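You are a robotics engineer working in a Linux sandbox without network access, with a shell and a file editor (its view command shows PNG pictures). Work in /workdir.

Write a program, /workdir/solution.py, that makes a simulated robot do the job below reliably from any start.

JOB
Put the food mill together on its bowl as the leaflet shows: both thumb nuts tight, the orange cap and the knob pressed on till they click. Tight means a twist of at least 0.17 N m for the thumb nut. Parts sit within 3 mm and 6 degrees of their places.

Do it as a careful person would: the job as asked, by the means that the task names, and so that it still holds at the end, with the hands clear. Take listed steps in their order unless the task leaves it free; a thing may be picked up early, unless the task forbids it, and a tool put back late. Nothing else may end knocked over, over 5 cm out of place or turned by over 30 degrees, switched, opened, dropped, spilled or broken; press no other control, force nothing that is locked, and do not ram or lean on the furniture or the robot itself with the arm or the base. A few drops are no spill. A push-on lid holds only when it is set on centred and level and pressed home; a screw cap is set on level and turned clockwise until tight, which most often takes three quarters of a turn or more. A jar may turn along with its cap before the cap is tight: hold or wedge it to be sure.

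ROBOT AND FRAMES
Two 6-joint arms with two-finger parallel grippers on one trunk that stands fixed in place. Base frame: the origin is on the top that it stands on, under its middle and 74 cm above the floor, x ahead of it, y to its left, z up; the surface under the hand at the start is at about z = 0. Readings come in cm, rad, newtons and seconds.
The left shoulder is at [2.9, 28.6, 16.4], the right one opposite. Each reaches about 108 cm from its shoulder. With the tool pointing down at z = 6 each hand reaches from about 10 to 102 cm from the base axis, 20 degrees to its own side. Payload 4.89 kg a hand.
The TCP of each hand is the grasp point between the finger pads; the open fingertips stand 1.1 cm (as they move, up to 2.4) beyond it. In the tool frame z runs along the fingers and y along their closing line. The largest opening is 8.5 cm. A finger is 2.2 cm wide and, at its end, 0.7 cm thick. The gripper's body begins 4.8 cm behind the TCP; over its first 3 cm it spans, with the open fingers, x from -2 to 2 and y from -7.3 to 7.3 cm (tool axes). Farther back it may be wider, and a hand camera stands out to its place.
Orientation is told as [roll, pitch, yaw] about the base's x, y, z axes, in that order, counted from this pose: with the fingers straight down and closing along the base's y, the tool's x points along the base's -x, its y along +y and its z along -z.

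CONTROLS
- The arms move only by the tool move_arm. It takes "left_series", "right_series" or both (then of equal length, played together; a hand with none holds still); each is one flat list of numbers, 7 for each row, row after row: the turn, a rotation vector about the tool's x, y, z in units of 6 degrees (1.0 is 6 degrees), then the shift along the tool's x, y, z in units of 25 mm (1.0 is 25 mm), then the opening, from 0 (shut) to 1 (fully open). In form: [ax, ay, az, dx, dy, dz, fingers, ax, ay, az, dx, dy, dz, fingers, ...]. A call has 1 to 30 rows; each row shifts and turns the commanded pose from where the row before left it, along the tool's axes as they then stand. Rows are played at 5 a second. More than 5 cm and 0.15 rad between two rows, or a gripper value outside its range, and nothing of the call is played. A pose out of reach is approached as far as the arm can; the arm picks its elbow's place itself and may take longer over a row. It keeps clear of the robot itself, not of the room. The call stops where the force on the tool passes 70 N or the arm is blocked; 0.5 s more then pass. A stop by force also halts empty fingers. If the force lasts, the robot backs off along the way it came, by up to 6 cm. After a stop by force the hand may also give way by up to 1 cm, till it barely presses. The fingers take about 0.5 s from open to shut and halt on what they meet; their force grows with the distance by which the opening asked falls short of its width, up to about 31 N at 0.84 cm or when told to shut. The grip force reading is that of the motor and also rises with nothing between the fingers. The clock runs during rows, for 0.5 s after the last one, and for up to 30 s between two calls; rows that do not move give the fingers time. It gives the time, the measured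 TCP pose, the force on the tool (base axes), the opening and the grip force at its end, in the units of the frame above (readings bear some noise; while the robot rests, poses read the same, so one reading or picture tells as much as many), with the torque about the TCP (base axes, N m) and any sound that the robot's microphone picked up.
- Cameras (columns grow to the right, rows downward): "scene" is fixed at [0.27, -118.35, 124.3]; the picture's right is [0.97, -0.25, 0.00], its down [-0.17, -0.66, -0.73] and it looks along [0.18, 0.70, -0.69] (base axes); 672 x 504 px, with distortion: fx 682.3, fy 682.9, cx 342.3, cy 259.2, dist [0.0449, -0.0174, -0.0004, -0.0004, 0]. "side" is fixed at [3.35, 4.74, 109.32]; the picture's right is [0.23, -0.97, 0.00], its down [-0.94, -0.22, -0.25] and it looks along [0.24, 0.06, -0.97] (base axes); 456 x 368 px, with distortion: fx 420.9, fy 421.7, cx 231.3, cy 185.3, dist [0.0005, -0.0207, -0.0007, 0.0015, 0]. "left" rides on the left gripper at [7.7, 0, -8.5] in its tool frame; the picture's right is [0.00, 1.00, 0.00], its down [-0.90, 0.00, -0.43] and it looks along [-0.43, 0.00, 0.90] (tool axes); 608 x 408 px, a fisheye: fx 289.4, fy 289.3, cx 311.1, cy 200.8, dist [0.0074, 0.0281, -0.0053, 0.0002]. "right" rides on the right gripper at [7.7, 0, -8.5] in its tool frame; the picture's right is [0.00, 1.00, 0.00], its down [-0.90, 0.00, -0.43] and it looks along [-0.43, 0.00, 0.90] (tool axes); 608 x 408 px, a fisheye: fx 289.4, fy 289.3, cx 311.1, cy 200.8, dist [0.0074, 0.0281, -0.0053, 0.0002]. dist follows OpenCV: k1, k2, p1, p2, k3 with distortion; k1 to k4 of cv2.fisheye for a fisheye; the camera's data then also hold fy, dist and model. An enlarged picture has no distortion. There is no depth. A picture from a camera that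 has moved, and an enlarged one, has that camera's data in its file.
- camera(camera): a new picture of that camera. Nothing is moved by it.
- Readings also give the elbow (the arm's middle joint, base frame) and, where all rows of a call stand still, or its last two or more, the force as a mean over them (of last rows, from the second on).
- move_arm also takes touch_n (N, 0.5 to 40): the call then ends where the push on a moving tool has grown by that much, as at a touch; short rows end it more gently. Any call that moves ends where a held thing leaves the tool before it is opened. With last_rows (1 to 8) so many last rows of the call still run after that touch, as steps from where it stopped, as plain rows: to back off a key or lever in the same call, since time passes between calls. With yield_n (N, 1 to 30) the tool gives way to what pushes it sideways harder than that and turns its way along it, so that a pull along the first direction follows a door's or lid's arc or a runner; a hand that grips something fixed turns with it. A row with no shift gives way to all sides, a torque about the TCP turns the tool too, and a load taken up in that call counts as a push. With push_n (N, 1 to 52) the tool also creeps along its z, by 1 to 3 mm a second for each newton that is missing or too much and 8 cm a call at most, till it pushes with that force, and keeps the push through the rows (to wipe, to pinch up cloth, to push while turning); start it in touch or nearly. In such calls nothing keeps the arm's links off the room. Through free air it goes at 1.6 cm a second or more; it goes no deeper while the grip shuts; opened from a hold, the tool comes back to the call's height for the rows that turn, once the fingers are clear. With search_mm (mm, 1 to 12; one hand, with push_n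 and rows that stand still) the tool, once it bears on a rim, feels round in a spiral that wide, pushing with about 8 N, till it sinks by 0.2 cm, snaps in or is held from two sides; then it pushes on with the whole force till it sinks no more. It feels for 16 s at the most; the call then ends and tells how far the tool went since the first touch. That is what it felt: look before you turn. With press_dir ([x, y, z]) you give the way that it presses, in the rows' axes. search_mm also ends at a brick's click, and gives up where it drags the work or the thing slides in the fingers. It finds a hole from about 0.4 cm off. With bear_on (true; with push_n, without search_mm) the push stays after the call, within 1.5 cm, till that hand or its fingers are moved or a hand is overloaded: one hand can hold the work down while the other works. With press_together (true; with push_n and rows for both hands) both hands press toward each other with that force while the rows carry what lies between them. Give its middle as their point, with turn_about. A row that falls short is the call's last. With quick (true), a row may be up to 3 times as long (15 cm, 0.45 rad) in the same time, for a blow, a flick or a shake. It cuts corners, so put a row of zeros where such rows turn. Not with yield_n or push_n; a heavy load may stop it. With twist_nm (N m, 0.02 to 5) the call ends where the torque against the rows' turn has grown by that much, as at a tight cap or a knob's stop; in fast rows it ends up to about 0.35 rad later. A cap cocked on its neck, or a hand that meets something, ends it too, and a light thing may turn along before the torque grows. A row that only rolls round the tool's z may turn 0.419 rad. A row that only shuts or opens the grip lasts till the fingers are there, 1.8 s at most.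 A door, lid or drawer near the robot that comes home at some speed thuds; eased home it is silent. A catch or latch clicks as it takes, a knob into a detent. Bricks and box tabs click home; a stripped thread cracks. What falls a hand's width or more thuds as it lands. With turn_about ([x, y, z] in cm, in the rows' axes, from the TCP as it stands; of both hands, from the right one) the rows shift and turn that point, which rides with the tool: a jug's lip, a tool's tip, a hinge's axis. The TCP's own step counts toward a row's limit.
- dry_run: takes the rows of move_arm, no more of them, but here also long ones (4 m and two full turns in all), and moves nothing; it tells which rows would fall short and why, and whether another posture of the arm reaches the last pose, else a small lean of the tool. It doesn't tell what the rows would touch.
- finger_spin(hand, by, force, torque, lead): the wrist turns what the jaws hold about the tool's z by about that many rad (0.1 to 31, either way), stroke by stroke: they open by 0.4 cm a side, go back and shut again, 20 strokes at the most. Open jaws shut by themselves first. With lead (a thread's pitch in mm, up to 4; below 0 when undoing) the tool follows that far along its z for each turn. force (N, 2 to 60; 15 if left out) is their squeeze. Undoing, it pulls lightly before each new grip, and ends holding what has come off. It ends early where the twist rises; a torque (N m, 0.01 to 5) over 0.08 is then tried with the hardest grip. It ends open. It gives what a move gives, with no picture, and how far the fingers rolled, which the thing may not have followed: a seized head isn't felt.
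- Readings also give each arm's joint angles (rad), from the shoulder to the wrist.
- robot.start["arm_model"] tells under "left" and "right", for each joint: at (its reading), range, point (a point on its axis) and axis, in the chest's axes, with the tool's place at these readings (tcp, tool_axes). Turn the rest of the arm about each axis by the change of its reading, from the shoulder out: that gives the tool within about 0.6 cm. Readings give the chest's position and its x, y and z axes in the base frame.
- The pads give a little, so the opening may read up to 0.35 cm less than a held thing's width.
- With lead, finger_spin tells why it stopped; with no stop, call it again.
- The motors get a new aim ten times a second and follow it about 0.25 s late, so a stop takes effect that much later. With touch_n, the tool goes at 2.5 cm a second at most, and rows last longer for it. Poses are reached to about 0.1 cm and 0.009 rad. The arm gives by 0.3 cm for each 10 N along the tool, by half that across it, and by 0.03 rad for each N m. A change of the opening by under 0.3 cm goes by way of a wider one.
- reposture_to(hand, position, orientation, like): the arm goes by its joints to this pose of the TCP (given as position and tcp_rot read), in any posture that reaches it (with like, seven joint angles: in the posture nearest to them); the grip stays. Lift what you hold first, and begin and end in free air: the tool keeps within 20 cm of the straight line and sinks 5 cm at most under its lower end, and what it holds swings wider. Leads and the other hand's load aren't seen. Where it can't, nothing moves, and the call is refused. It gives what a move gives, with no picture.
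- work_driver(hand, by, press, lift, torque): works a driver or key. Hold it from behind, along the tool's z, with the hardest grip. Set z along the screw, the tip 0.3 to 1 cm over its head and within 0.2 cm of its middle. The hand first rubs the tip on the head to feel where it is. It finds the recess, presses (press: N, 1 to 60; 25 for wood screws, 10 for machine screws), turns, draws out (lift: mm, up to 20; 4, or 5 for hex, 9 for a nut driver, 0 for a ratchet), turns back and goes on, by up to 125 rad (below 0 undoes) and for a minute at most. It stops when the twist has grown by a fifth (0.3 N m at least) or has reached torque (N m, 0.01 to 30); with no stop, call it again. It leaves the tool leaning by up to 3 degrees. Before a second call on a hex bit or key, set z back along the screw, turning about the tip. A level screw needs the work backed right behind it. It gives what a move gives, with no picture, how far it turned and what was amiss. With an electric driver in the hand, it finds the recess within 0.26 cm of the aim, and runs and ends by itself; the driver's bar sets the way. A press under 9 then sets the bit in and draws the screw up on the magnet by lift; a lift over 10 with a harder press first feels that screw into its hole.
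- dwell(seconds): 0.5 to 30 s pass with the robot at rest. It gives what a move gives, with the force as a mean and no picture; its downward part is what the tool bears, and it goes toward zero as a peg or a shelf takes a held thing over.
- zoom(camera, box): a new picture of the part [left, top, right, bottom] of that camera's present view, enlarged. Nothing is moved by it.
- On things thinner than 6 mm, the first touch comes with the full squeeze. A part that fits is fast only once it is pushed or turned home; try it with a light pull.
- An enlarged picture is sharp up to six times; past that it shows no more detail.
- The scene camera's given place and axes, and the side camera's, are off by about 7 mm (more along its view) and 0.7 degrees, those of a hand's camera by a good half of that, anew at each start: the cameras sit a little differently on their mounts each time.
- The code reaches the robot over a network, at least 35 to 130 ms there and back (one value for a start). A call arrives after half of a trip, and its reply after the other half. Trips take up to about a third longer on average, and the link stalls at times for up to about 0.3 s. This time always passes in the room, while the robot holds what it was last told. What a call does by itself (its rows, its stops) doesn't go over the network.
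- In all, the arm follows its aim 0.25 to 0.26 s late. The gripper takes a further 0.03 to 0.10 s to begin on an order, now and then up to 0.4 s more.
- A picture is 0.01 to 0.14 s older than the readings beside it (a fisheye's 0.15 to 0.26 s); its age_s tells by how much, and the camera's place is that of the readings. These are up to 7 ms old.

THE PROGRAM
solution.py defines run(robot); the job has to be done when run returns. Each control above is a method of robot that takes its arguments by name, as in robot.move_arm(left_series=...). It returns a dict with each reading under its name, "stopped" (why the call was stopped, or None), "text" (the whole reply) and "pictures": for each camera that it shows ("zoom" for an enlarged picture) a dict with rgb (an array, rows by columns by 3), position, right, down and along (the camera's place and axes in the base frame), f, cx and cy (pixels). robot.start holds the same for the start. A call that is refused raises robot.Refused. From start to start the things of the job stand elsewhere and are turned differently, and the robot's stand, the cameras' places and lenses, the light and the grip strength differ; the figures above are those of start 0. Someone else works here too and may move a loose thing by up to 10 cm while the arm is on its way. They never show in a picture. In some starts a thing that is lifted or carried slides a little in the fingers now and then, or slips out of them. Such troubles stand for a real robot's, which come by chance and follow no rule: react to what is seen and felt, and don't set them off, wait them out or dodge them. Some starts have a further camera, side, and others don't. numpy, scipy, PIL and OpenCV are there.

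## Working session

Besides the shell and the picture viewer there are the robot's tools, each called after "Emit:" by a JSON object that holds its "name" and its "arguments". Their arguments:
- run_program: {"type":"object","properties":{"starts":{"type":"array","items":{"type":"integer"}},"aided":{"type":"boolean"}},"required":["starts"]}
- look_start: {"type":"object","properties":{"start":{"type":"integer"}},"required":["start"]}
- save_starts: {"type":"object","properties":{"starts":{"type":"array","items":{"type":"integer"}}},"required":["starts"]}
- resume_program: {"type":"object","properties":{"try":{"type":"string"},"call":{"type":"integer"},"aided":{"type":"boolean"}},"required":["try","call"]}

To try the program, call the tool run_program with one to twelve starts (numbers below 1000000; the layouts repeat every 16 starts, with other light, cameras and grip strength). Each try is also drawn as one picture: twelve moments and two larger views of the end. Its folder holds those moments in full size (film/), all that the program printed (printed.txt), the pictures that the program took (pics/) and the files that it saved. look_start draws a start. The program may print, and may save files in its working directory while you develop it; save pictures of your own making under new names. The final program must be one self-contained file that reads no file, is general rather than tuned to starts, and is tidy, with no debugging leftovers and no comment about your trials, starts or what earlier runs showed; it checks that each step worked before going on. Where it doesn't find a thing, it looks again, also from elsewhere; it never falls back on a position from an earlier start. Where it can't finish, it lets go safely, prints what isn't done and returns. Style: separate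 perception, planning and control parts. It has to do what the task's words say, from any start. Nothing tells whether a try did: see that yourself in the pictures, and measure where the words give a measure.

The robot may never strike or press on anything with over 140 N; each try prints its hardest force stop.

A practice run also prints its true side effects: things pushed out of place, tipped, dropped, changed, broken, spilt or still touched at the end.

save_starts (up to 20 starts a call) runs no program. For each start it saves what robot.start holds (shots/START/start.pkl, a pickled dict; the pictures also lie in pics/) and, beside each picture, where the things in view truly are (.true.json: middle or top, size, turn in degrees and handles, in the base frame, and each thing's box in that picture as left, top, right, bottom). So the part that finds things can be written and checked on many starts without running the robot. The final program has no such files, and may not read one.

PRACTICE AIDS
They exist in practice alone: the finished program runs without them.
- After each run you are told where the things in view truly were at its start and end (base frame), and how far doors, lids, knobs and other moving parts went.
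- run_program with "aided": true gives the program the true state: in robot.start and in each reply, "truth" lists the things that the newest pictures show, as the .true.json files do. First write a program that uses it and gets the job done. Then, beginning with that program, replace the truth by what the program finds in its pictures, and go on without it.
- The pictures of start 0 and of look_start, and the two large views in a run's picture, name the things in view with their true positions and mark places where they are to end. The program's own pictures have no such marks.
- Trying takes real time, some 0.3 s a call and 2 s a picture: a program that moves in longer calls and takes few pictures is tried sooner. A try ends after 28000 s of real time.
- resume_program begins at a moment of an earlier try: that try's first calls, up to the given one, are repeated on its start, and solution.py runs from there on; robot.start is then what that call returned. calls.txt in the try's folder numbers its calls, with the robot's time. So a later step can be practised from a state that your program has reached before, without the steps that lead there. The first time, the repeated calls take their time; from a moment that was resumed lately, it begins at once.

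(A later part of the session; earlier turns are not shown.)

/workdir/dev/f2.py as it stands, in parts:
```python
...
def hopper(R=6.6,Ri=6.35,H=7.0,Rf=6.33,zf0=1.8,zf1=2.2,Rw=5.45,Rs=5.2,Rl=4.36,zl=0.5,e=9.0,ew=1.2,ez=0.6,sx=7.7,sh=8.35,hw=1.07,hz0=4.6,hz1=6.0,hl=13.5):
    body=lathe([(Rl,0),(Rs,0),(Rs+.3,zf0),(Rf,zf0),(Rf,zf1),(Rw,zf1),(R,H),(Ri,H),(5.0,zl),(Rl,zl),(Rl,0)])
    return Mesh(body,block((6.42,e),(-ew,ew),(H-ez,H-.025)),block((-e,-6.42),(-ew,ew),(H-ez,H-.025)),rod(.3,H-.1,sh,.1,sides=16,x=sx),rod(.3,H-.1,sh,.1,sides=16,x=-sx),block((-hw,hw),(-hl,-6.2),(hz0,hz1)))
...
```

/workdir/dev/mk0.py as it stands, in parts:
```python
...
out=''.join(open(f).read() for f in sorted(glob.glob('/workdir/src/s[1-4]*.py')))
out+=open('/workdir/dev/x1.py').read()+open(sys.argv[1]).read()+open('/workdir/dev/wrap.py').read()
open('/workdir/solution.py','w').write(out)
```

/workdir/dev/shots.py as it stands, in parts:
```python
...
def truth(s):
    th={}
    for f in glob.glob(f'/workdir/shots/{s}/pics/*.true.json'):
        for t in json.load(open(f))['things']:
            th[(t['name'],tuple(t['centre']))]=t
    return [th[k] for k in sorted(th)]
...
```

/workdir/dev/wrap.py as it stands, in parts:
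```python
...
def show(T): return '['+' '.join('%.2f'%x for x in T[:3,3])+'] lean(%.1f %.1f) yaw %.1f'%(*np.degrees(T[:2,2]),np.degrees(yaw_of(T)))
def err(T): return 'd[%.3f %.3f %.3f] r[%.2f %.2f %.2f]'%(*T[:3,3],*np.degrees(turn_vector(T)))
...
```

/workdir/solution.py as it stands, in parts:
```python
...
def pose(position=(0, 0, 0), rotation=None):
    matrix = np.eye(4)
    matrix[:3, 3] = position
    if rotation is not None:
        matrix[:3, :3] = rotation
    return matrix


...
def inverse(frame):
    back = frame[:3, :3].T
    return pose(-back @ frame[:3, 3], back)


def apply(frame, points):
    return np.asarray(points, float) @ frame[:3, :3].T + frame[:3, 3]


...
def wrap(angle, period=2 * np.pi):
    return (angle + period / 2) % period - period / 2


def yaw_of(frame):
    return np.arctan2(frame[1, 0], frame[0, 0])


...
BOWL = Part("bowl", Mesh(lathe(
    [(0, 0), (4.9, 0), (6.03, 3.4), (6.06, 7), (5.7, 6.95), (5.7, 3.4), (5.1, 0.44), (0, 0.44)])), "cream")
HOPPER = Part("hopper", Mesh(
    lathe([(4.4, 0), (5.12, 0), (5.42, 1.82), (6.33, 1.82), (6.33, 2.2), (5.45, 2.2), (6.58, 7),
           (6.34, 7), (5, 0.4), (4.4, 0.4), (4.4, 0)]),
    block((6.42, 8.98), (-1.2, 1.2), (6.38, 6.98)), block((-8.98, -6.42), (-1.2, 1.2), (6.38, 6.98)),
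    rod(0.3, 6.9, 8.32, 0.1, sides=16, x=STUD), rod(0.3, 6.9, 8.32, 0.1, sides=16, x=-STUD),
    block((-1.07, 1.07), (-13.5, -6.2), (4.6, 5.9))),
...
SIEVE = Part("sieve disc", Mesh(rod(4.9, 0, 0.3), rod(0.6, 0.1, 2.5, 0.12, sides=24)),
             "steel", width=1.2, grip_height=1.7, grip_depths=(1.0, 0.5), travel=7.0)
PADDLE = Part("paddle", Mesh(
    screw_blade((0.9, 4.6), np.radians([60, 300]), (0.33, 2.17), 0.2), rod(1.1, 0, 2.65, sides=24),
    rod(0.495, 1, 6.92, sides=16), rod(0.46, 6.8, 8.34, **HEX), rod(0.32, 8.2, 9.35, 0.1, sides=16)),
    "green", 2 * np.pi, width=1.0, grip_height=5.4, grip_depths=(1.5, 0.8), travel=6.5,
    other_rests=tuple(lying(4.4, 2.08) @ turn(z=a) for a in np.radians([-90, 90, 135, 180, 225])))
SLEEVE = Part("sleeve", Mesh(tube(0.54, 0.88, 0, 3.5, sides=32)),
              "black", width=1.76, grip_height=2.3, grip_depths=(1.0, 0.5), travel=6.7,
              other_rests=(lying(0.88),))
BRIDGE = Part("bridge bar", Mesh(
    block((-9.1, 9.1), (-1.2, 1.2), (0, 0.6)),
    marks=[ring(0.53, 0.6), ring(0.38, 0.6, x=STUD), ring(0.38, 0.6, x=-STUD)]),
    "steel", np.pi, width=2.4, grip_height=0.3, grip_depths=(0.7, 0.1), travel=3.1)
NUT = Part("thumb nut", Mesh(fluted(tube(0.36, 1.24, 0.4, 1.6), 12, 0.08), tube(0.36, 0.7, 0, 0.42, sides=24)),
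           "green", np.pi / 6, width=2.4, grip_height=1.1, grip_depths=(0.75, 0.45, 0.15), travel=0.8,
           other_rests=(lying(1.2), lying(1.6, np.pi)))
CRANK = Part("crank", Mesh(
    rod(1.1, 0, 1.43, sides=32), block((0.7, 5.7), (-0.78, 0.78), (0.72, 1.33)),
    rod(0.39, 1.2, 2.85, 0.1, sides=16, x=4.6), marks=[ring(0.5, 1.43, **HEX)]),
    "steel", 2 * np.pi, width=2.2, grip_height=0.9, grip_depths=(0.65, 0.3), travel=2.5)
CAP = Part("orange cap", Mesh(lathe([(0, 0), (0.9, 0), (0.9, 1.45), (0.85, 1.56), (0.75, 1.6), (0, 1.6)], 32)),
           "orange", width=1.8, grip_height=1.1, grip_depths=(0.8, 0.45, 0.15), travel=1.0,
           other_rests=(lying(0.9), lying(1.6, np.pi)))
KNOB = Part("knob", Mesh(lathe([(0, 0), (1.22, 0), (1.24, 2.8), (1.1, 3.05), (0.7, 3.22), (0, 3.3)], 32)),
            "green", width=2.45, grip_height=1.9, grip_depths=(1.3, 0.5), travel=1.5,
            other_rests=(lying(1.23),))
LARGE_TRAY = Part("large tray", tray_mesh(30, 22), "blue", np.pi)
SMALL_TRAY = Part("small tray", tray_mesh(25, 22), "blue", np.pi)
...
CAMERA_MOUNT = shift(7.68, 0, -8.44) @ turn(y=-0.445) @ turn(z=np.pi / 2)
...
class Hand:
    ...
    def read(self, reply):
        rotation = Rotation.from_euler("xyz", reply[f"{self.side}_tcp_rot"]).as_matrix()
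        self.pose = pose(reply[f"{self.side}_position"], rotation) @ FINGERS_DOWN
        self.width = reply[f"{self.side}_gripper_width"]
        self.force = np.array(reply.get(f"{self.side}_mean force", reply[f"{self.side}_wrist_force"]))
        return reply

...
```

```bash
cd /workdir && cat src/s2_see.py
```

```text
# =============================================================================
# Perception: cameras, contour fitting, calibration and search
# =============================================================================

CAMERA_MOUNT = shift(7.68, 0, -8.44) @ turn(y=-0.445) @ turn(z=np.pi / 2)
TONE_MIX = np.array([[0.3, 0.5, 0.2], [1, 0, -1], [-0.5, 1, -0.5]], np.float32)
WOOD_TONE = np.array([4.7, 0.51, 0.05])


class Optics:
    """What is learnt about a hand's camera: where it sits and how the bench's wood looks in it."""

    def __init__(self):
        self.mount, self.wood = CAMERA_MOUNT, WOOD_TONE

    def balance(self, views):
        tones = np.concatenate([view.tones[::4, ::4].reshape(-1, 3) for view in views])
        wooden = (np.abs(tones - WOOD_TONE) < [1, 0.25, 0.08]).all(1)
        if wooden.any():
            self.wood = np.median(tones[wooden], 0)


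class View:
    """An enlarged (pinhole) picture with the pose of the tool that took it."""

    def __init__(self, picture, tool, optics, screen, arms):
        self.rgb = np.ascontiguousarray(picture["rgb"])
        self.f = picture["f"]
        self.centre = np.array([picture["cx"], picture["cy"]])
        self.size = np.array(self.rgb.shape[1::-1])
        self.tool, self.optics = tool, optics
        self.screen = screen  # triangles of the hand and its load
        self.arms = arms  # balls that fill the rest of the robot

    @property
    def camera(self):
        return self.tool @ self.optics.mount

    @property
    def eye(self):
        return self.camera[:3, 3]

    def project(self, points):
        local = apply(inverse(self.camera), points)
        return self.f * local[..., :2] / np.maximum(local[..., 2:], 1e-3) + self.centre

    def rays(self, pixels):
        flat = (np.asarray(pixels, float) - self.centre) / self.f
        return np.concatenate([flat, np.ones_like(flat[..., :1])], -1) @ self.camera[:3, :3].T

    def on_level(self, pixels, height):
        rays = self.rays(pixels)
        return self.eye + rays * (height - self.eye[2]) / np.minimum(rays[..., 2:], -1e-6)

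    def scale(self, point):
        """Pixels for each cm at that point."""
        return self.f / max(apply(inverse(self.camera), point)[2], 1.0)

    def contains(self, pixels, border=2):
        return ((pixels >= border) & (pixels < self.size - 1 - border)).all(-1)

    @property
    def coarse_pixels(self):
        return np.stack(np.meshgrid(*(np.arange(2, size, 4) for size in self.size)), -1)

    def enlarged(self, coarse_mask):
        return cv2.resize(coarse_mask.astype(np.uint8), self.size.tolist(), interpolation=cv2.INTER_NEAREST) > 0

    def brush(self, width):
        """A square for cv2's filters that covers so many cm of the bench."""
        side = width * self.scale(self.on_level(self.size / 2, 2.0))
        return np.ones((2 * int(side / 2) + 1,) * 2, np.uint8)

    @cached_property
    def tones(self):
        """Log brightness, red against blue, and green against both: shadows touch only the first."""
        return cv2.transform(np.log(cv2.GaussianBlur(self.rgb.astype(np.float32), (0, 0), 1) + 8), TONE_MIX)

    @cached_property
    def tints(self):
        light, red, green = cv2.split(self.tones - self.optics.wood.astype(np.float32))
        yellow = green - 0.12 * red
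        dark = cv2.morphologyEx(light, cv2.MORPH_BLACKHAT, self.brush(4.5)) > 0.45
        return {"wood": (np.abs(red) < 0.25) & (np.abs(yellow) < 0.035),
                "cream": (np.abs(red + 0.1) < 0.3) & (yellow > 0.035) & (yellow < 0.18) & (light > -0.8),
                "green": (yellow > 0.18) & (red < 0.3),
                "orange": (red > 0.4) & (green < 0.3),
                "grey": (np.abs(red + 0.47) < 0.185) & (green < 0.03) & (light > -0.65),
                "blue": (red < -0.62) & (green < 0.05),
                "black": dark & (green < 0.1) & (red < 0.25)}

    def tinted(self, part):
        return np.any([self.tints[tint] for tint in part.tints], 0)

    def silhouette(self, triangles):
        a, b, c = apply(inverse(self.camera), triangles).transpose(1, 0, 2)
        shown = ((np.cross(b - a, c - a) * a).sum(1) < 0) & (np.min([a, b, c], 0)[:, 2] > 1)
        mask = np.zeros(self.size[::-1], np.uint8)
        for corners in np.round(8 * self.project(triangles[shown])).astype(np.int32):
            cv2.fillConvexPoly(mask, corners, 1, shift=3)
        return mask

    @cached_property
    def past_arms(self):
        """The pixels that no arm covers."""
        rays = unit(self.rays(self.coarse_pixels))
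        towards = self.arms[:, :3] - self.eye
        sine = np.minimum((self.arms[:, 3] + 0.8) / np.linalg.norm(towards, axis=1), 1)
        return self.enlarged((rays @ unit(towards).T < np.sqrt(1 - sine ** 2)).all(-1))

    @cached_property
    def past_robot(self):
        return self.past_arms & (cv2.dilate(self.silhouette(self.screen), self.brush(0.8)) == 0)


def sample(image, pixels, beyond=None):
    """The image's values at the pixels. Outside it they are `beyond`, or else those of its border."""
    flat = np.asarray(pixels, np.float32).reshape(-1, 2)
    rows = np.pad(flat, ((0, -len(flat) % 1024), (0, 0))).reshape(-1, 1024, 2)
    border = cv2.BORDER_REPLICATE if beyond is None else cv2.BORDER_CONSTANT
    values = cv2.remap(np.asarray(image, np.float32), rows, None, cv2.INTER_LINEAR, None, border, beyond or 0)
    return values.reshape(-1, *image.shape[2:])[:len(flat)].reshape(pixels.shape[:-1] + image.shape[2:])


def hidden(view, points, triangles, slack=0.015):
    """Which points lie behind one of the triangles (all in the base frame)."""
    corners = apply(inverse(view.camera), triangles)
    local = apply(inverse(view.camera), points)
    a, b, c = corners.transpose(1, 0, 2)
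    normal = np.cross(b - a, c - a)
    reach = np.einsum("ij,ij->i", normal, a)
    front = reach < -1e-9
    a, b, c, normal, reach = a[front], b[front], c[front], normal[front], reach[front]
    rays = unit(local)
    inside = np.ones((len(points), len(a)), bool)
    for first, second in ((a, b), (b, c), (c, a)):
        inside &= rays @ unit(np.cross(second, first)).T > 2e-5
    point, face = np.nonzero(inside)
    depth = reach[face] / np.einsum("ij,ij->i", rays[point], normal[face])
    behind = np.zeros(len(points), bool)
    behind[point[depth < np.linalg.norm(local[point], axis=1) - slack]] = True
    return behind


class Outline:
    """The contour points of a mesh that one view shows, in the mesh's own frame."""

    def __init__(self, mesh, frame, view, others=(), count=400):
        self.view = view
        eye = apply(inverse(frame), view.eye)
        spacing = max(3 / view.scale(apply(frame, mesh.middle)), 6 * np.ptp(mesh.edges) / count)
        edge, share = mesh.contour(eye, spacing)
        along = mesh.edges[edge, 1] - mesh.edges[edge, 0]
        points = mesh.edges[edge, 0] + share[:, None] * along
        world = apply(frame, points)
        sight = world.mean(0) - view.eye
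        in_line = [other.triangles for other in others if np.linalg.norm(np.cross(other.middle - view.eye, unit(sight)))
                   < other.part.mesh.radius + mesh.radius]
        triangles = np.concatenate([apply(frame, mesh.triangles), view.screen, *in_line])
        pixels = view.project(world)
        shown = view.contains(pixels, 4) & (sample(view.past_arms, pixels) > 0.5) & ~hidden(view, world, triangles)
        self.points, self.edge, self.share = points[shown], edge[shown], share[shown]
        ahead = view.project(apply(frame, self.points + 0.01 * unit(along[shown])))
        self.along = unit(ahead - self.pixels(frame))
        self.across = self.along[:, ::-1] * [1, -1]

    def pixels(self, frame):
        return self.view.project(apply(frame, self.points))

    def find_edges(self, frame, reach, weights, keep=4):
        """Looks across the contour for edges: their offsets in pixels and their strengths."""
        self.anchor = self.pixels(frame)
        offsets = np.arange(-reach - 2, reach + 3)
        pixels = (self.anchor[:, None, None] + offsets[:, None, None] * self.across[:, None, None]
                  + np.array([-2, 0, 2])[:, None] * self.along[:, None, None])
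        profile = sample(self.view.tones, pixels).mean(2)
        slope = np.linalg.norm((profile[:, 2:] - profile[:, :-2]) * weights, axis=-1)
        left, middle, right = slope[:, :-2], slope[:, 1:-1], slope[:, 2:]
        peaks = np.where((middle >= left) & (middle > right), middle, 0)
        place = offsets[2:-2] + 0.5 * (left - right) / np.minimum(left - 2 * middle + right, -1e-9)
        best = np.argsort(-peaks, axis=1)[:, :keep]
        strength = np.take_along_axis(peaks, best, 1)
        self.strength = strength ** 2 / (strength ** 2 + 0.07 ** 2)
        self.strength *= np.sqrt(strength / (strength.max(1, keepdims=True, initial=0) + 1e-9))
        self.found = np.where(strength > 0, np.take_along_axis(place, best, 1), 0)

    def offsets(self, frame):
        return ((self.pixels(frame) - self.anchor) * self.across).sum(1)

    def match(self, frame, width):
        """For each point, the miss to its likeliest edge and the weight that this deserves."""
        miss = self.found - self.offsets(frame)[:, None]
        weight = self.strength * np.exp(-0.5 * (miss / width) ** 2)
        best = weight.argmax(1)[:, None]
        return np.take_along_axis(miss, best, 1)[:, 0], np.take_along_axis(weight, best, 1)[:, 0]


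def nudged(frame, step, basis):
    """The pose after a shift and a small turn, both given in the basis frame."""
    return basis @ shift(*step[:3]) @ turn(*step[3:6]) @ inverse(basis) @ frame


def track(part, placing, spread, views, reach, others=()):
    """Finds the parameters of `placing(parameters, view)` that lay the part's contours on edges.

    `spread` is their uncertainty about zero, `reach` is how far the edges are looked for,
    and `others` are things that may hide some of it.
    Also returns, for each view, the share of the contour that was found.
    """
    spread = np.asarray(spread, float)
    step = np.zeros(len(spread))
    for span in (reach, reach / 2.5, 0.0):
        tracked = []
        for view in views:
            frame = placing(step, view)
            outline = Outline(part.mesh, frame, view, others)
            if len(outline.points) >= 8:
                window = max(5, int(span * view.scale(apply(frame, part.mesh.middle))))
                outline.find_edges(frame, window, (0.6, 2, 3) if part.tints[0] in ("green", "orange") else (1, 2, 2))
                slope = [outline.offsets(placing(step + probe, view)) / 1e-4 for probe in 1e-4 * np.eye(len(step))]
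                tracked.append((outline, window, np.transpose(slope)))
        for narrowing in (0.7, 0.7, 0.5, 0.5, 0.35, 0.35, 0.3, 0.3):
            normal, pull = np.diag(spread ** -2.0), -step / spread ** 2
            for outline, window, slope in tracked:
                miss, weight = outline.match(placing(step, outline.view), narrowing * window)
                weight = weight * 25 / len(miss)
                normal += slope.T @ (slope * weight[:, None])
                pull += slope.T @ (weight * miss)
            step = step + np.linalg.solve(normal, pull)
    shares = {o.view: o.match(placing(step, o.view), 2.0)[1].mean() for o, _, _ in tracked}
    return step, np.array([shares.get(view, 0.0) for view in views])


def fit_pose(part, guess, views, spread, reach=0.4, others=(), basis=None):
    """The part's pose in the views, and the share of its contour that each of them shows.

    The spread is along and about the axes of the basis, or else the base's, at the part's middle.
    """
    if basis is None:
        basis = pose(apply(guess, part.mesh.middle))
    step, shares = track(part, lambda step, _: nudged(guess, step, basis), spread, views, reach, others)
    return nudged(guess, step, basis), shares


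def fit_best(part, guesses, views, spread, enough=0.7, **options):
    """The best of the fits from several guesses, the likeliest first, and its mean share."""
    best = None, -1.0
    for guess in guesses:
        frame, shares = fit_pose(part, guess, views, spread, **options)
        if shares.mean() > best[1] + 0.03:
            best = frame, shares.mean()
        if best[1] > enough:
            break
    return best


def fit_mount(bowl, views):
    """Where the camera sits on the hand, where the bowl stands, and the share of its contour found."""
    def mount_at(step):
        return CAMERA_MOUNT @ shift(*step[:3]) @ turn(*step[3:6])

    best = None, None, -1.0
    for first in np.array([(0, 0, 0), *np.diag([0.5, 0.5, 0.7])[::-1], *np.diag([-0.5, -0.5, -0.7])[::-1]]):
        offset = np.pad(first, (0, 3))

        def placing(step, view):
            camera = view.tool @ mount_at(offset + step[:6])
            return view.camera @ inverse(camera) @ shift(*step[6:]) @ bowl

        step, shares = track(BOWL, placing, [0.4, 0.4, 0.4, 0.01, 0.01, 0.01, 1, 1, 0.02], views, reach=1.0)
        if shares.mean() > best[2]:
            best = mount_at(offset + step[:6]), shift(*step[6:]) @ bowl, shares.mean()
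        if best[2] > 0.7:
            break
    return best


class Search:
    """Finds parts by their colour and shape in those pixels of the views that nothing else explains."""

    UNKNOWN = 0.35  # the worth of a pixel that cannot be seen
    LEAST_SCORE = 0.45

    def __init__(self, views, room, known=(), floor=0.0):
        self.views, self.known, self.floor = views, [], floor
        self.open = {view: view.past_robot & room.bench_in(view) for view in views}
        for thing in known:
            self.explain(thing)

    def explain(self, thing):
        self.known.append(thing)
        for view in self.views:
            covered = cv2.dilate(view.silhouette(thing.triangles), view.brush(0.8)) > 0
            self.open[view] &= ~(covered & view.tinted(thing.part))

    def seeds(self, part):
        """The middles of those patches of the part's colour that are large enough."""
        patches = []
        for view in self.views:
            mask = (view.tints[part.tints[0]] & self.open[view]).astype(np.uint8)
            mask = cv2.morphologyEx(mask, cv2.MORPH_OPEN, view.brush(0.45))
            _, _, stats, middles = cv2.connectedComponentsWithStats(mask)
            for count, point in zip(stats[1:, 4], view.on_level(middles[1:], part.mesh.cloud[:, 2].mean() + self.floor + part.level)):
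                share = count / view.scale(point) ** 2 / part.mesh.radius ** 2
                if share > 0.12:
                    patches.append((abs(np.log(share / 1.5)), point))
        seeds = []
        for _, point in sorted(patches, key=lambda patch: patch[0]):
            if all(np.linalg.norm(point - seed) > 0.6 * part.mesh.radius for seed in seeds):
                seeds.append(point)
        return seeds[:20]

    def align(self, part, rest, seed, evidence):
        """Poses near the seed that lie in that way and cover the most of the part's colour.

        There is one for each quarter turn, since a part can look much the same turned round.
        """
        x, y, z = apply(rest, part.mesh.landmarks).T
        step = part.mesh.radius / 7

        def best(place, offsets, yaws):
            trials = np.array(list(itertools.product(place[0] + offsets, place[1] + offsets, [part.level], yaws)))
            cos, sin = np.cos(trials[:, 3:]), np.sin(trials[:, 3:])
            points = np.stack([cos * x - sin * y, sin * x + cos * y, z + 0 * cos], -1) + trials[:, None, :3]
            worth = sum(sample(image, view.project(points), self.UNKNOWN).mean(1) for view, image in evidence)
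            return trials[np.argmax(worth)]

        period = 2 * np.pi if np.sin(lean_of(rest)) > 0.3 else part.period * (part.period > 1)
        frames = []
        for yaws in np.array_split(np.arange(0, period + 0.01, 0.08), max(round(2 * period / np.pi), 1)):
            start = seed - apply(turn(z=yaws.mean()) @ rest, part.mesh.cloud.mean(0))
            place = best(start, np.arange(-5, 6) * step, yaws[::2])
            for fineness in (0.6, 0.3, 0.15):
                place = best(place, np.arange(-2, 3) * fineness * step, yaws)
            frames.append(upright(place[:3], place[3]) @ rest)
        return frames

    def polish(self, part, frame, rest, views):
        """The pose that fits the contours while the part stays on the bench, and its score."""
        reach = 0.3 + part.mesh.radius / 12
        frame, shares = fit_pose(part, frame, views, part.spread, reach, self.known)
        level = frame[2, 3] - rest[2, 3]
        if not -0.15 < level < 0.6 + part.level:
            frame = shift(z=np.clip(level, 0, 0.3 + part.level) - level) @ frame
            frame, shares = fit_pose(part, frame, views, part.spread * [1, 1, 0.01, 1, 1, 1], reach, self.known)
        share = np.average(shares, weights=shares + 1e-9)
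        if part is HOPPER:
            handle = apply(frame, HANDLE)
            share *= 0.6 + 0.4 * max(sample(view.tints["green"], view.project(handle), 0) for view in views)
        likelihood = 1.0 if lean_of(rest) < 0.1 else 0.85
        return likelihood * share * np.sqrt(max(self.agreement(part, frame, views), 0)), frame

    def agreement(self, part, frame, views):
        """How much more of the part's colour is inside its silhouettes than round them."""
        counts = np.zeros((2, 2))
        for view in views:
            inside = view.silhouette(apply(frame, part.mesh.triangles))
            around = cv2.dilate(inside, view.brush(1.0 + 0.1 * part.mesh.radius)) - inside
            tinted = view.tinted(part)
            for count, area in zip(counts, (inside, around)):
                area = (area > 0) & self.open[view]
                count += np.array([tinted[area].sum(), area.sum()]) / view.scale(frame[:3, 3]) ** 2
        inside, around = counts[:, 0] / (counts[:, 1] + 0.1 * part.mesh.radius ** 2)
        return inside - around

    def showing(self, point, radius):
        """Up to four views that show the most of what is round the point."""
        probes = point + radius * np.concatenate([ring(0.7, 0, sides=8), [[0, 0, 0]]])
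        shares = [sample(self.open[view], view.project(probes), 0).mean() for view in self.views]
        ranks = np.argsort([-share * view.scale(point) for share, view in zip(shares, self.views)])
        return [self.views[rank] for rank in ranks[:4] if shares[rank] > 0.25]

    def candidates(self, part, near):
        """Scored poses of the part, best first. Other ways to lie are tried if it is not found standing."""
        seeds = [seed for seed in self.seeds(part) if near is None or np.linalg.norm((seed - near)[:2]) < 15]
        images = {view: cv2.blur(np.where(self.open[view], view.tinted(part), self.UNKNOWN).astype(np.float32),
                                 view.brush(0.1 * part.mesh.radius).shape) for view in self.views}
        found = []
        for seed in seeds:
            views = self.showing(seed, part.mesh.radius)
            here = [(0.0, None)]
            for rest in (np.eye(4), *part.other_rests) if views else ():
                rest = shift(z=self.floor) @ rest
                frames = self.align(part, rest, seed, [(view, images[view]) for view in views])
                rough = [self.agreement(part, frame, views) for frame in frames]
                here += [self.polish(part, frame, rest, views) for frame, agreement in zip(frames, rough)
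                         if agreement > max(0.25, 0.75 * max(rough))]
                if not 0 < max(score for score, _ in here) < 0.6:
                    break
            found.append(max(here, key=lambda entry: entry[0]))
        return sorted((entry for entry in found if entry[0] > self.LEAST_SCORE), key=lambda entry: -entry[0])

    def find(self, things, near=None):
        """Gives each thing its likeliest pose, or None. Things that look alike share out the patches."""
        def looks(thing):
            return thing.part in TRAYS, -round(thing.part.mesh.radius / 1.3 - 0.4), thing.part.tints

        for _, alike in itertools.groupby(sorted(things, key=looks), looks):
            alike = list(alike)
            options = {part: self.candidates(part, near)[:4] + [(0.0, None)] for part in {t.part for t in alike}}

            def worth(choice):
                places = [frame[:2, 3] for _, frame in choice if frame is not None]
                apart = all(np.linalg.norm(a - b) > 1.8 for a, b in itertools.combinations(places, 2))
                return apart * sum(score for score, _ in choice)

            for thing, (score, frame) in zip(alike, max(itertools.product(*(options[t.part] for t in alike)), key=worth)):
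                thing.pose, thing.score = frame, score
                if frame is not None:
                    self.explain(thing)


class Room:
    """The fixed surroundings. Until they are measured, they are taken to be close."""

    SILL_DEPTH, SILL_HEIGHTS = 22.5, (35.0, 39.0)
    LEAFLET_SIZE, LEAFLET_LEAN = (42.0, 32.7), 0.625

    def __init__(self):
        self.back, self.left, self.right = 62.0, 58.0, -60.0
        self.clutter = 10.0  # how high things that are not yet found may stand
        self.leaflet = None  # the middle of its foot edge, with x pointing to the wall

    def measure(self, views):
        """Finds the walls and the leaflet from where the bench's wood ends."""
        xs, ys = np.arange(0, 100, 0.5), np.arange(-60, 100, 0.5)
        cells = np.stack([*np.meshgrid(xs, ys), np.zeros((len(ys), len(xs)))], -1)
        wood = np.zeros(cells.shape[:2], np.uint8)
        for view in views:
            wooden = view.tints["wood"] & (view.tones[..., 0] > view.optics.wood[0] - 1.3)
            seen = sample(wooden & view.past_robot, view.project(cells), 0) > 0.5
            wood |= cv2.morphologyEx(seen.astype(np.uint8), cv2.MORPH_OPEN, np.ones((3, 3)))
        if wood.mean() < 0.1:
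            raise Trouble("the bench is not in view")
        self.back = xs[wood.sum(0) > 16].max()
        self.left = ys[wood.sum(1) > 12].max()
        half = self.LEAFLET_SIZE[0] / 2
        front, sides = np.linspace(-half, half, 40), np.linspace(0, 10, 15)
        edge = np.array([(0, y, -1, 0) for y in front] + [(x, s * half, 0, s) for x in sides for s in (-1, 1)])
        trials = np.array(list(itertools.product(np.arange(self.back - 28, self.back - 14, 0.5),
                                                 np.arange(-25, 35, 0.5), np.radians(np.arange(-6, 7)))))
        score = 0
        for outward, worth in ((0.6, 1), (1.8, 0.5), (-0.6, -2), (-3, -2)):
            points = (edge[:, :2] + outward * edge[:, 2:]) @ [1, 1j] * np.exp(1j * trials[:, 2:])
            points += trials[:, :1] + 1j * trials[:, 1:2]
            score += worth * sample(wood, 2 * np.stack([points.real - xs[0], points.imag - ys[0]], -1)).mean(1)
        x, y, yaw = trials[np.argmax(score)]
        self.leaflet = upright((x, y, 0), yaw)

    def bench_in(self, view):
        """The pixels whose rays reach the free part of the bench."""
        pixels = view.coarse_pixels
        x, y, _ = np.moveaxis(view.on_level(pixels, 0), -1, 0)
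        free = (x > 0) & (x < self.back - 0.5) & (y < self.left - 0.5) & (y > -62) & ((x > 9) | (np.abs(y) > 6.5))
        face = inverse(self.leaflet @ turn(y=self.LEAFLET_LEAN))
        eye, rays = apply(face, view.eye), view.rays(pixels) @ face[:3, :3].T
        hit = eye - rays * eye[0] / np.maximum(rays[..., :1], 1e-6)
        free &= (np.abs(hit[..., 1]) > self.LEAFLET_SIZE[0] / 2 + 1.5) | (hit[..., 2] < -0.7)
        return view.enlarged(free)

    def boxes(self):
        """Frames with the lower and upper corners of the solid boxes in them."""
        far, base = 300, np.eye(4)
        boxes = [(base, (-far, -far, -far), (far, far, self.clutter)),
                 (base, (self.back - 0.5, -far, 0), (far, far, far)),
                 (base, (-far, self.left - 1, 0), (far, far, far)),
                 (base, (-far, -far, 0), (far, self.right, 9)),
                 (base, (self.back - self.SILL_DEPTH, -far, self.SILL_HEIGHTS[0]), (far, far, self.SILL_HEIGHTS[1])),
                 (base, (-far, -6, 0), (9, 6, 11)), (base, (-far, -4, 0), (3, 4, far))]
        width, length = self.LEAFLET_SIZE
        if self.leaflet is None:
            foot, width = shift(x=self.back - self.SILL_DEPTH), far
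        else:
            foot = self.leaflet
        face = foot @ turn(y=self.LEAFLET_LEAN)
        return boxes + [(face, (-0.3, -width / 2 - 0.5, 0), (20, width / 2 + 0.5, length + 0.5))]
```

```bash
cd /workdir && cat dev/lib.py dev/wrap.py dev/plan1.py dev/plan2.py dev/par.sh dev/pr.sh; ls dev; ls
```

```text
import glob,sys,pickle,time
sys.path.insert(0,'/workdir/dev')
for f in sorted(glob.glob('/workdir/src/s*.py')): exec(compile(open(f).read(),f,'exec'))
np.set_printoptions(precision=3,suppress=True,linewidth=160)
from mont import mont
import shots
def oldload(f,side='left',mount=None):
    p=pickle.load(open('/workdir/runs/'+f+'.pkl','rb'))
    Rt=Rotation.from_matrix(np.c_[p['right'],p['down'],p['along']]).as_matrix()@CAMERA_MOUNT[:3,:3].T
    return View(p,pose(p['tcp'],Rt),CAMERA_MOUNT if mount is None else mount)
def draw(mesh,frame,view,im=None,col=(0,0,255)):
    if im is None: im=np.clip(view.rgb[:,:,::-1]*1.2,0,255).astype(np.uint8).copy()
    o=Outline(mesh,frame,view)
    for u in o.pixels(frame): cv2.circle(im,(int(round(u[0]*8)),int(round(u[1]*8))),8,col,-1,cv2.LINE_AA,3)
    return im
def show(T): return '['+' '.join('%.3f'%x for x in T[:3,3])+'] lean(%.1f %.1f) yaw %.1f'%(*np.degrees(T[:2,2]),np.degrees(yaw_of(T)))
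def err(T): return 'd[%.3f %.3f %.3f] r[%.2f %.2f %.2f]'%(*T[:3,3],*np.degrees(turn_vector(T)))
NAMES={'puree bowl':BOWL,'mill hopper':HOPPER,'sieve disc':SIEVE,'mill paddle':PADDLE,'spacer sleeve':SLEEVE,'bridge bar':BRIDGE,'thumb nut':NUT,'mill crank':CRANK,'shaft cap':CAP,'crank knob':KNOB,'hopper tray':LARGE_TRAY,'crank tray':SMALL_TRAY}
def tpose(t):
    part=NAMES[t['name']]; c=list(t['centre'])
    if 'tray' in t['name']: return upright([c[0],c[1],0],np.radians(t['yaw']))
    return upright(c,np.radians(t['yaw']))@turn(y=np.radians(t['tilt']) if part is CRANK else 0)@shift(*-part.mesh.middle)
def truths(s): return [(NAMES[t['name']],tpose(t)) for t in shots.truth(s%16) if t['name'] in NAMES]
def unpack(r):
    r=dict(r)
    if r.get('pictures'): r['pictures']={k:dict(p,rgb=cv2.imdecode(p['rgb'],1)) for k,p in r['pictures'].items()}
    return r
def loadlog(d): return pickle.load(open(d+'/log.pkl','rb'))
class Replay:
    def __init__(s,log): s.start=unpack(log[0][2])
    def zoom(s,**k): return unpack(s.reply)
def logviews(d,mounts=None):
    """[(call, side, view)] of a run"""
    log=loadlog(d); rb=Replay(log); hands={s:Hand(rb,s) for s in('left','right')}; out=[]; hands['left'].other,hands['right'].other=hands['right'],hands['left']
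    for i,(n,k,r) in enumerate(log):
        if 'time' in r:
            for h in hands.values(): h.read(r)
        if n=='zoom':
            h=hands[k['camera']]; rb.reply=r
            if mounts: h.optics.mount=mounts[h.side]
            v=h.look((30,0,0),5,pause=0); v.side=h.side
            out.append((i,h.side,v))
    return out
SURVEYS=sorted(glob.glob('/workdir/runs/02[34]_*'),key=lambda d:int(d.split('start')[1]))

def survey(d,cal=True):
    s=int(d.split('start')[1]); M=pickle.load(open('/workdir/dev/mounts.pkl','rb'))
    vs=[v for _,_,v in logviews(d,M[s] if cal else None)[:9 if '023' in d else 12]]
    for side in('left','right'):
        own=[v for v in vs if v.side==side]; own[0].optics.balance(own)
    return s,vs
COL={'wood':(40,90,140),'cream':(150,230,240),'green':(0,200,0),'orange':(0,120,255),'blue':(160,80,0),'grey':(220,220,220),'black':(255,0,255)}
def tintim(v,op=None):
    im=np.zeros_like(v.rgb)
    for k,c in COL.items(): im[v.tints[k]]=c
    if op is not None: im[~op]//=3
    return im


# ---- development wrapper ----
import pickle, time, traceback
np.set_printoptions(precision=3, suppress=True, linewidth=170)
def show(T): return '['+' '.join('%.2f'%x for x in T[:3,3])+'] lean(%.1f %.1f) yaw %.1f'%(*np.degrees(T[:2,2]),np.degrees(yaw_of(T)))
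def err(T): return 'd[%.3f %.3f %.3f] r[%.2f %.2f %.2f]'%(*T[:3,3],*np.degrees(turn_vector(T)))
def pack(r):
    r=dict(r)
    if r.get('pictures'):
        r['pictures']={k:dict(p,rgb=cv2.imencode('.png',p['rgb'])[1]) for k,p in r['pictures'].items()}
    return r
class Recorder:
    def __init__(s,robot):
        s._r=robot; s.start=robot.start; s.Refused=robot.Refused; s.log=[('start',{},pack(robot.start))]; s.last=robot.start; s.truth={}; s.note(robot.start); s.pics=0
    def note(s,r):
        for n in {t['name'] for t in r.get('truth',[]) or []}: s.truth[n]=[t for t in r['truth'] if t['name']==n]
    def __getattr__(s,name):
        def call(**k):
            r=getattr(s._r,name)(**k); s.log.append((name,k,pack(r))); s.note(r)
            if 'time' in r: s.last=r
            if r.get('pictures'): s.pics+=1
            return r
        return call
_run=run
def run(robot):
    global REC
    REC=rec=Recorder(robot); t=time.process_time()
    try: _run(rec)
    except Exception: traceback.print_exc(); print(traceback.format_exc()[-1500:])
    finally:
        pickle.dump(rec.log,open('log.pkl','wb')); print('calls',len(rec.log),'pics',rec.pics,'sim',rec.last['time'],'cpu %.0f'%(time.process_time()-t))
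exec(open('/workdir/dev/lib.py').read())
def fake(s):
    rb=Replay(loadlog([d for d in SURVEYS if int(d[-2:])%16==s%16][0])); job=Job(rb); b=job.bench; tr=truths(s)
    for t in b.things+b.trays:
        ps=[p for q,p in tr if q is t.part]; t.pose=ps[-1 if t is b.things[7] else 0] if ps else None
    tray=b.trays[1].pose; b.room.back,b.room.left=tray[0,3]+36,tray[1,3]+90; b.room.clutter=0
    t=[t for t in shots.truth(s%16) if 'leaflet' in t['name']][0]; b.room.leaflet=upright([*t['centre'][:2],0],np.radians(t['yaw']+90))@shift(x=-9.65)
    b.room.right=min(t.middle[1]-t.part.mesh.radius for t in b.standing())-9
    for h in b.hands: h.pose=b.parking(h)
    return job
if __name__=='__main__':
  for s in map(int,sys.argv[1:]):
    job=fake(s); b=job.bench; t0=time.time(); job.choose_layout(); out=[]
    head='%d t%.0f %s yaw %.0f grip %d'%(s%16,time.time()-t0,job.holder.side,np.degrees(job.mill_yaw),np.argmin([abs(g-job.handle_grip).sum() for g in HANDLE_GRIPS]))
    for t in b.things[1:]:
        c,h,tr=min(((lambda x:(x.cost,h,x))(job.transfer(h,t)) for h in job.workers(t)),key=lambda e:e[0])
        o='%s %s%.0f'%(t.part.name.split()[-1][:4],h.side[0],c)
        if not np.isfinite(c): o+='(stage %s)'%['%.0f'%plan_grip(job.spaces(h,HOPPER)[0],t).cost for h in b.hands]
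        out.append(o); t.pose=job.seat_of(t); t.seated=True
    print(head,' '.join(out),'t%.0f'%(time.time()-t0),flush=True)
__name__='x'; exec(open('/workdir/dev/plan1.py').read())
def why(space,tool,width):
    (u,f,j,h),ok=space.arm.balls(tool[None],width); bulk=np.concatenate([j,h[:,h[0,:,3]>1.2]],1)
    allb=np.concatenate([u[:,6:],f,j],1); g=space.gaps_of(allb)[0]; gh=space.gaps_of(h)[0]
    return 'ok%d roll%.1f arm %.1f@%s hand %.2f@%s self %.1f %.1f other %.1f'%(ok[0],space.arm.states(tool[None])[0,5],g.min()-.5,allb[0,g.argmin()].round(),gh.min(),h[0,gh.argmin()].round(1),ball_gaps(bulk,u)[0]-1,ball_gaps(bulk[:,j.shape[1]:],f)[0]-1,ball_gaps(np.concatenate([u[:,-6:],f,bulk],1),space.other_arm[None])[0]-2)
if 0 or sys.argv[1]=='a':
    job=fake(9); b=job.bench; sp=job.spaces(b.left,HOPPER)[0]; G,_=grips_on(HOPPER,(0,))
    for g in G[::2,0]: print(why(sp,b.hopper.pose@g,2),'|',why(sp,b.hopper.pose@g@shift(z=-stand_off(HOPPER)),2)[12:45])
    job=fake(13); b=job.bench; sp=job.spaces(b.right,HOPPER)[0]; G,_=grips_on(CRANK,PITCHES); t=b.things[8]
    for g in G[:,1::2].reshape(-1,4,4): print((t.pose@g)[:3,2],why(sp,t.pose@g,3.9),'|',why(sp,t.pose@g@shift(z=-stand_off(CRANK)),2)[12:45])
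cd /workdir; s=$1; shift; (python3 $s $@ 32 33 34 35 36 37 38 39 > /tmp/a.txt 2>&1 &  python3 $s $@ 40 41 42 43 44 45 46 47 > /tmp/b.txt 2>&1; wait); cat /tmp/a.txt /tmp/b.txt
d=$(ls -d /workdir/runs/* | tail -1); cut -c1-${1:-250} $d/printed.txt | sed "s/{'left_mean force.*//; s/stopped in row \([0-9]*\).*/STOP\1/"
an1.py
ba1.py
base.py
c1.py
c2.py
c3.py
d1.py
d2.py
d3.py
d4.py
d5.py
d6.py
e1.py
e2.py
e3.py
e4.py
e5.py
f1.py
f2.py
f3.py
f4.py
fitdims.py
lib.py
mk.py
mk0.py
mont.py
mounts.pkl
par.sh
plan1.py
plan2.py
pr.sh
rect.py
right0.npy
room.py
shots.py
stats.pkl
t1.py
wrap.py
x1.py
y1.py
y2.py
y3.py
y4.py
y5.py
y6.py
y7.py
y8.py
y9.py
z1.py
dev
pics
runs
shots
solution.py
src
start0
v
```

```bash
cd /workdir && cat > dev/trace.py <<'EOF'

# ---- tracing ----
NAMES={'puree bowl':BOWL,'mill hopper':HOPPER,'sieve disc':SIEVE,'mill paddle':PADDLE,'spacer sleeve':SLEEVE,'bridge bar':BRIDGE,'thumb nut':NUT,'mill crank':CRANK,'shaft cap':CAP,'crank knob':KNOB,'hopper tray':LARGE_TRAY,'crank tray':SMALL_TRAY}
TRACE=open('trace.txt','w')
def say(*a):
    print('#%d t%.0f'%(len(REC.log)-1,REC.last['time']),*a,file=TRACE,flush=True)
def vs_truth(part,frame):
    if frame is None: return 'None'
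    ts=[t for n,p in NAMES.items() if p is part for t in REC.truth.get(n,[])]
    m=apply(frame,part.mesh.middle)
    if not ts: return show(frame)
    t=min(ts,key=lambda t:np.linalg.norm(np.array(t['centre'])-m))
    return show(frame)+' err[%.2f %.2f %.2f] dyaw %.1f tilt %.1f'%(*(m-t['centre']),np.degrees(wrap(yaw_of(frame)-np.radians(t['yaw']),part.period or 1e-9)),t['tilt'])
def brief(x):
    if isinstance(x,Hand): return x.side
    if isinstance(x,Thing): return x.part.name
    if isinstance(x,Part): return x.name
    if isinstance(x,np.ndarray) and x.shape==(4,4): return show(x)
    if isinstance(x,(float,np.floating)): return '%.2f'%x
    if isinstance(x,(bool,np.bool_,int,str,type(None))): return str(x)[:60]
    if isinstance(x,tuple): return '('+' '.join(map(brief,x))+')'
    return '.'
def traced(cls,name,after=None,enter=False):
    raw=cls.__dict__.get(name)
    if raw is None: return
    static=isinstance(raw,staticmethod); f=raw.__func__ if static else raw
    def g(*a,**k):
        head=name+'('+','.join(brief(x) for x in (a if static else a[1:]))+')'
        if enter: say('>',head)
        try: r=f(*a,**k)
        except Trouble as e:
            say('!',head,e); raise
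        say(head,'->',brief(r),after(*a,**k) if after else '')
        return r
    setattr(cls,name,staticmethod(g) if static else g)
def thing_state(t): return '%s %s sc%.2f'%(t.part.name,vs_truth(t.part,t.pose),t.score)
def load_state(h): return 'w%.2f held %s'%(h.width,vs_truth(h.held.part,h.pose@h.held_at)) if h.held else 'w%.2f'%h.width
exec(TRACES)
_print=print
def print(*a,**k):
    _print(*a,**k)
    if 'file' not in k: say('PRINT',*a)
EOF
cat > dev/traces.py <<'EOF'
traced(Bench,'calibrate',lambda b,h,v:err(inverse(CAMERA_MOUNT)@h.optics.mount)+' '+thing_state(b.bowl))
traced(Bench,'take_stock',lambda b,*a:'room %.1f %.1f %.1f\n    '%(b.room.back,b.room.left,b.room.right)+'\n    '.join(thing_state(t) for t in b.things+b.trays),True)
traced(Bench,'locate',lambda b,h,t:thing_state(t))
traced(Bench,'glance',lambda b,h,p:thing_state(b.hopper if b.hopper.seated else b.bowl))
traced(Bench,'inspect',lambda b,h,*ts:' | '.join(thing_state(t) for t in {b.hopper,*ts}))
traced(Handling,'pick',lambda s,h,t,*a:load_state(h),True)
traced(Handling,'sight')
traced(Handling,'watch_load',lambda s,h:load_state(h))
traced(Handling,'set_down',None,True)
traced(Job,'choose_layout',lambda j:'%s %.0f'%(j.holder.side,np.degrees(j.mill_yaw)))
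traced(Job,'put_on',None,True)
traced(Job,'hold_handle',lambda j:'w%.2f F%s'%(j.holder.width,j.holder.force))
traced(Job,'line_up',lambda j,h,g:load_state(h))
traced(Job,'insert',lambda j,h,g:load_state(h))
traced(Job,'thread_takes')
traced(Job,'press_home',None,True)
traced(Job,'free_hands',None,True)
traced(Job,'check',lambda j,h,t:err(inverse(t.host.pose@t.seat)@t.pose))
traced(Hand,'feel_down',lambda h,*a,**k:'z%.2f F%s '%(h.pose[2,3],h.force.round(1))+(show(h.pose@h.held_at) if h.held else '')+' '+' '.join(h.sounds))
traced(Hand,'press',lambda h,*a,**k:'z%.2f F%s '%(h.pose[2,3],h.force.round(1))+' '.join(h.sounds))
traced(Hand,'spin',lambda h,*a,**k:'z%.2f %s'%(h.pose[2,3],REC.last['stopped']))
EOF
cat > dev/build.py <<'EOF'
import glob,sys
src=''.join(open(f).read() for f in sorted(glob.glob('/workdir/src/s*.py')))
if 'final' not in sys.argv:
    src+=open('/workdir/dev/wrap.py').read()+'\nTRACES='+repr(open('/workdir/dev/traces.py').read())+'\n'+open('/workdir/dev/trace.py').read()
    for f in sys.argv[1:]: src+='\n'+open(f).read()
open('/workdir/solution.py','w').write(src)
compile(src,'solution.py','exec')
EOF
python3 dev/build.py && wc -l solution.py
```

```text
1890 solution.py
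```

Emit:
{"name": "run_program", "arguments": {"starts": [0], "aided": true}}

```text
start 0: the program ran to its end; ended at 7 s after 4 calls; force stops 0; side effects: none; picture: runs/025_start0/film.png
truly, at the start (base frame, cm): puree bowl middle [27.5, 8.9, 3.5], turned 100.0 degrees; mill hopper middle [42.8, 44.4, 4.6], turned 131.0 degrees; sieve disc middle [35.6, 24.8, 1.7], turned -90.0 degrees; mill paddle middle [12.3, -10.9, 4.7], turned 161.0 degrees; spacer sleeve middle [25.8, -35.4, 1.8], turned -9.0 degrees; bridge bar middle [35.0, -18.0, 1.6], turned -90.0 degrees; mill crank middle [42.7, 1.8, 1.2], turned -59.0 degrees; thumb nut middle [50.6, -18.3, 0.8], turned 64.0 degrees; thumb nut middle [44.4, 12.8, 0.8], turned -160.0 degrees; shaft cap middle [30.6, -34.2, 0.8], turned 89.0 degrees; crank knob middle [26.9, -2.2, 1.7], turned 168.0 degrees; crank tray middle [38.0, -18.0, 1.2], turned -90.0 degrees; food mill leaflet middle [62.5, 7.4, 13.3], turned -91.0 degrees; hopper tray middle [39.6, 33.7, 0.6], turned -90.0 degrees
truly, at the end (base frame, cm): puree bowl middle [27.5, 8.9, 3.5], turned 100.0 degrees; mill hopper middle [42.8, 44.4, 4.6], turned 131.0 degrees; sieve disc middle [35.6, 24.8, 1.7], turned -90.0 degrees; mill paddle middle [12.3, -10.9, 4.7], turned 161.0 degrees; spacer sleeve middle [25.8, -35.4, 1.8], turned -9.0 degrees; bridge bar middle [35.0, -18.0, 1.6], turned -90.0 degrees; mill crank middle [42.7, 1.8, 1.2], turned -59.0 degrees; thumb nut middle [50.6, -18.3, 0.8], turned 64.0 degrees; thumb nut middle [44.4, 12.8, 0.8], turned -160.0 degrees; shaft cap middle [30.6, -34.2, 0.8], turned 89.0 degrees; crank knob middle [26.9, -2.2, 1.7], turned 168.0 degrees; crank tray middle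 [38.0, -18.0, 1.2], turned -90.0 degrees; hopper tray middle [39.6, 33.7, 0.6], turned -90.0 degrees
Stopped: there is no clear way for the arm.
Traceback (most recent call last):
  File "solution.py", line 1843, in run
    try: _run(rec)
         ~~~~^^^^^
  File "solution.py", line 1812, in run
    job.free_hands()
    ~~~~~~~~~~~~~~^^
  File "solution.py", line 1878, in g
    try: r=f(*a,**k)
           ~^^^^^^^^
  File "solution.py", line 1567, in free_hands
    bench.park(hand)
    ~~~~~~~~~~^^^^^^
  File "solution.py", line 1302, in park
    self.go(hand, self.parking(hand))
    ~~~~~~~^^^^^^^^^^^^^^^^^^^^^^^^^^
  File "solution.py", line 1295, in go
    hand.follow(plan_route(self.space(hand), hand.pose, goal, max(hand.opening, hand.width), hand.load))
                ~~~~~~~~~~^^^^^^^^^^^^^^^^^^^^^^^^^^^^^^^^^^^^^^^^^^^^^^^^^^^^^^^^^^^^^^^^^^^^^^^^^^^^^
  File "solution.py", line 986, in plan_route
    raise Trouble("there is no clear way for the arm")
<run_path>.Trouble: there is no clear way for the arm
Traceback (most recent call last):
  File "solution.py", line 1843, in run
    try: _run(rec)
         ~~~~^^^^^
  File "solution.py", line 1812, in run
    job.free_hands()
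    ~~~~~~~~~~~~~~^^
  File "solution.py", line 1878, in g
    try: r=f(*a,**k)
           ~^^^^^^^^
  File "solution.py", line 1567, in free_hands
    bench.park(hand)
    ~~~~~~~~~~^^^^^^
  File "solution.py", line 1302, in park
    self.go(hand, self.parking(hand))
    ~~~~~~~^^^^^^^^^^^^^^^^^^^^^^^^^^
  File "solution.py", line 1295, in go
    hand.follow(plan_route(self.space(hand), hand.pose, goal, max(hand.opening, hand.width), hand.load))
                ~~~~~~~~~~^^^^^^^^^^^^^^^^^^^^^^^^^^^^^^^^^^^^^^^^^^^^^^^^^^^^^^^^^^^^^^^^^^^^^^^^^^^^^
  File "solution.py", line 986, in plan_route
    raise Trouble("there is no clear way for the arm")
<run_path>.Trouble: there is no clear way for the arm

calls 5 pics 0 sim 7.3 cpu 1
```

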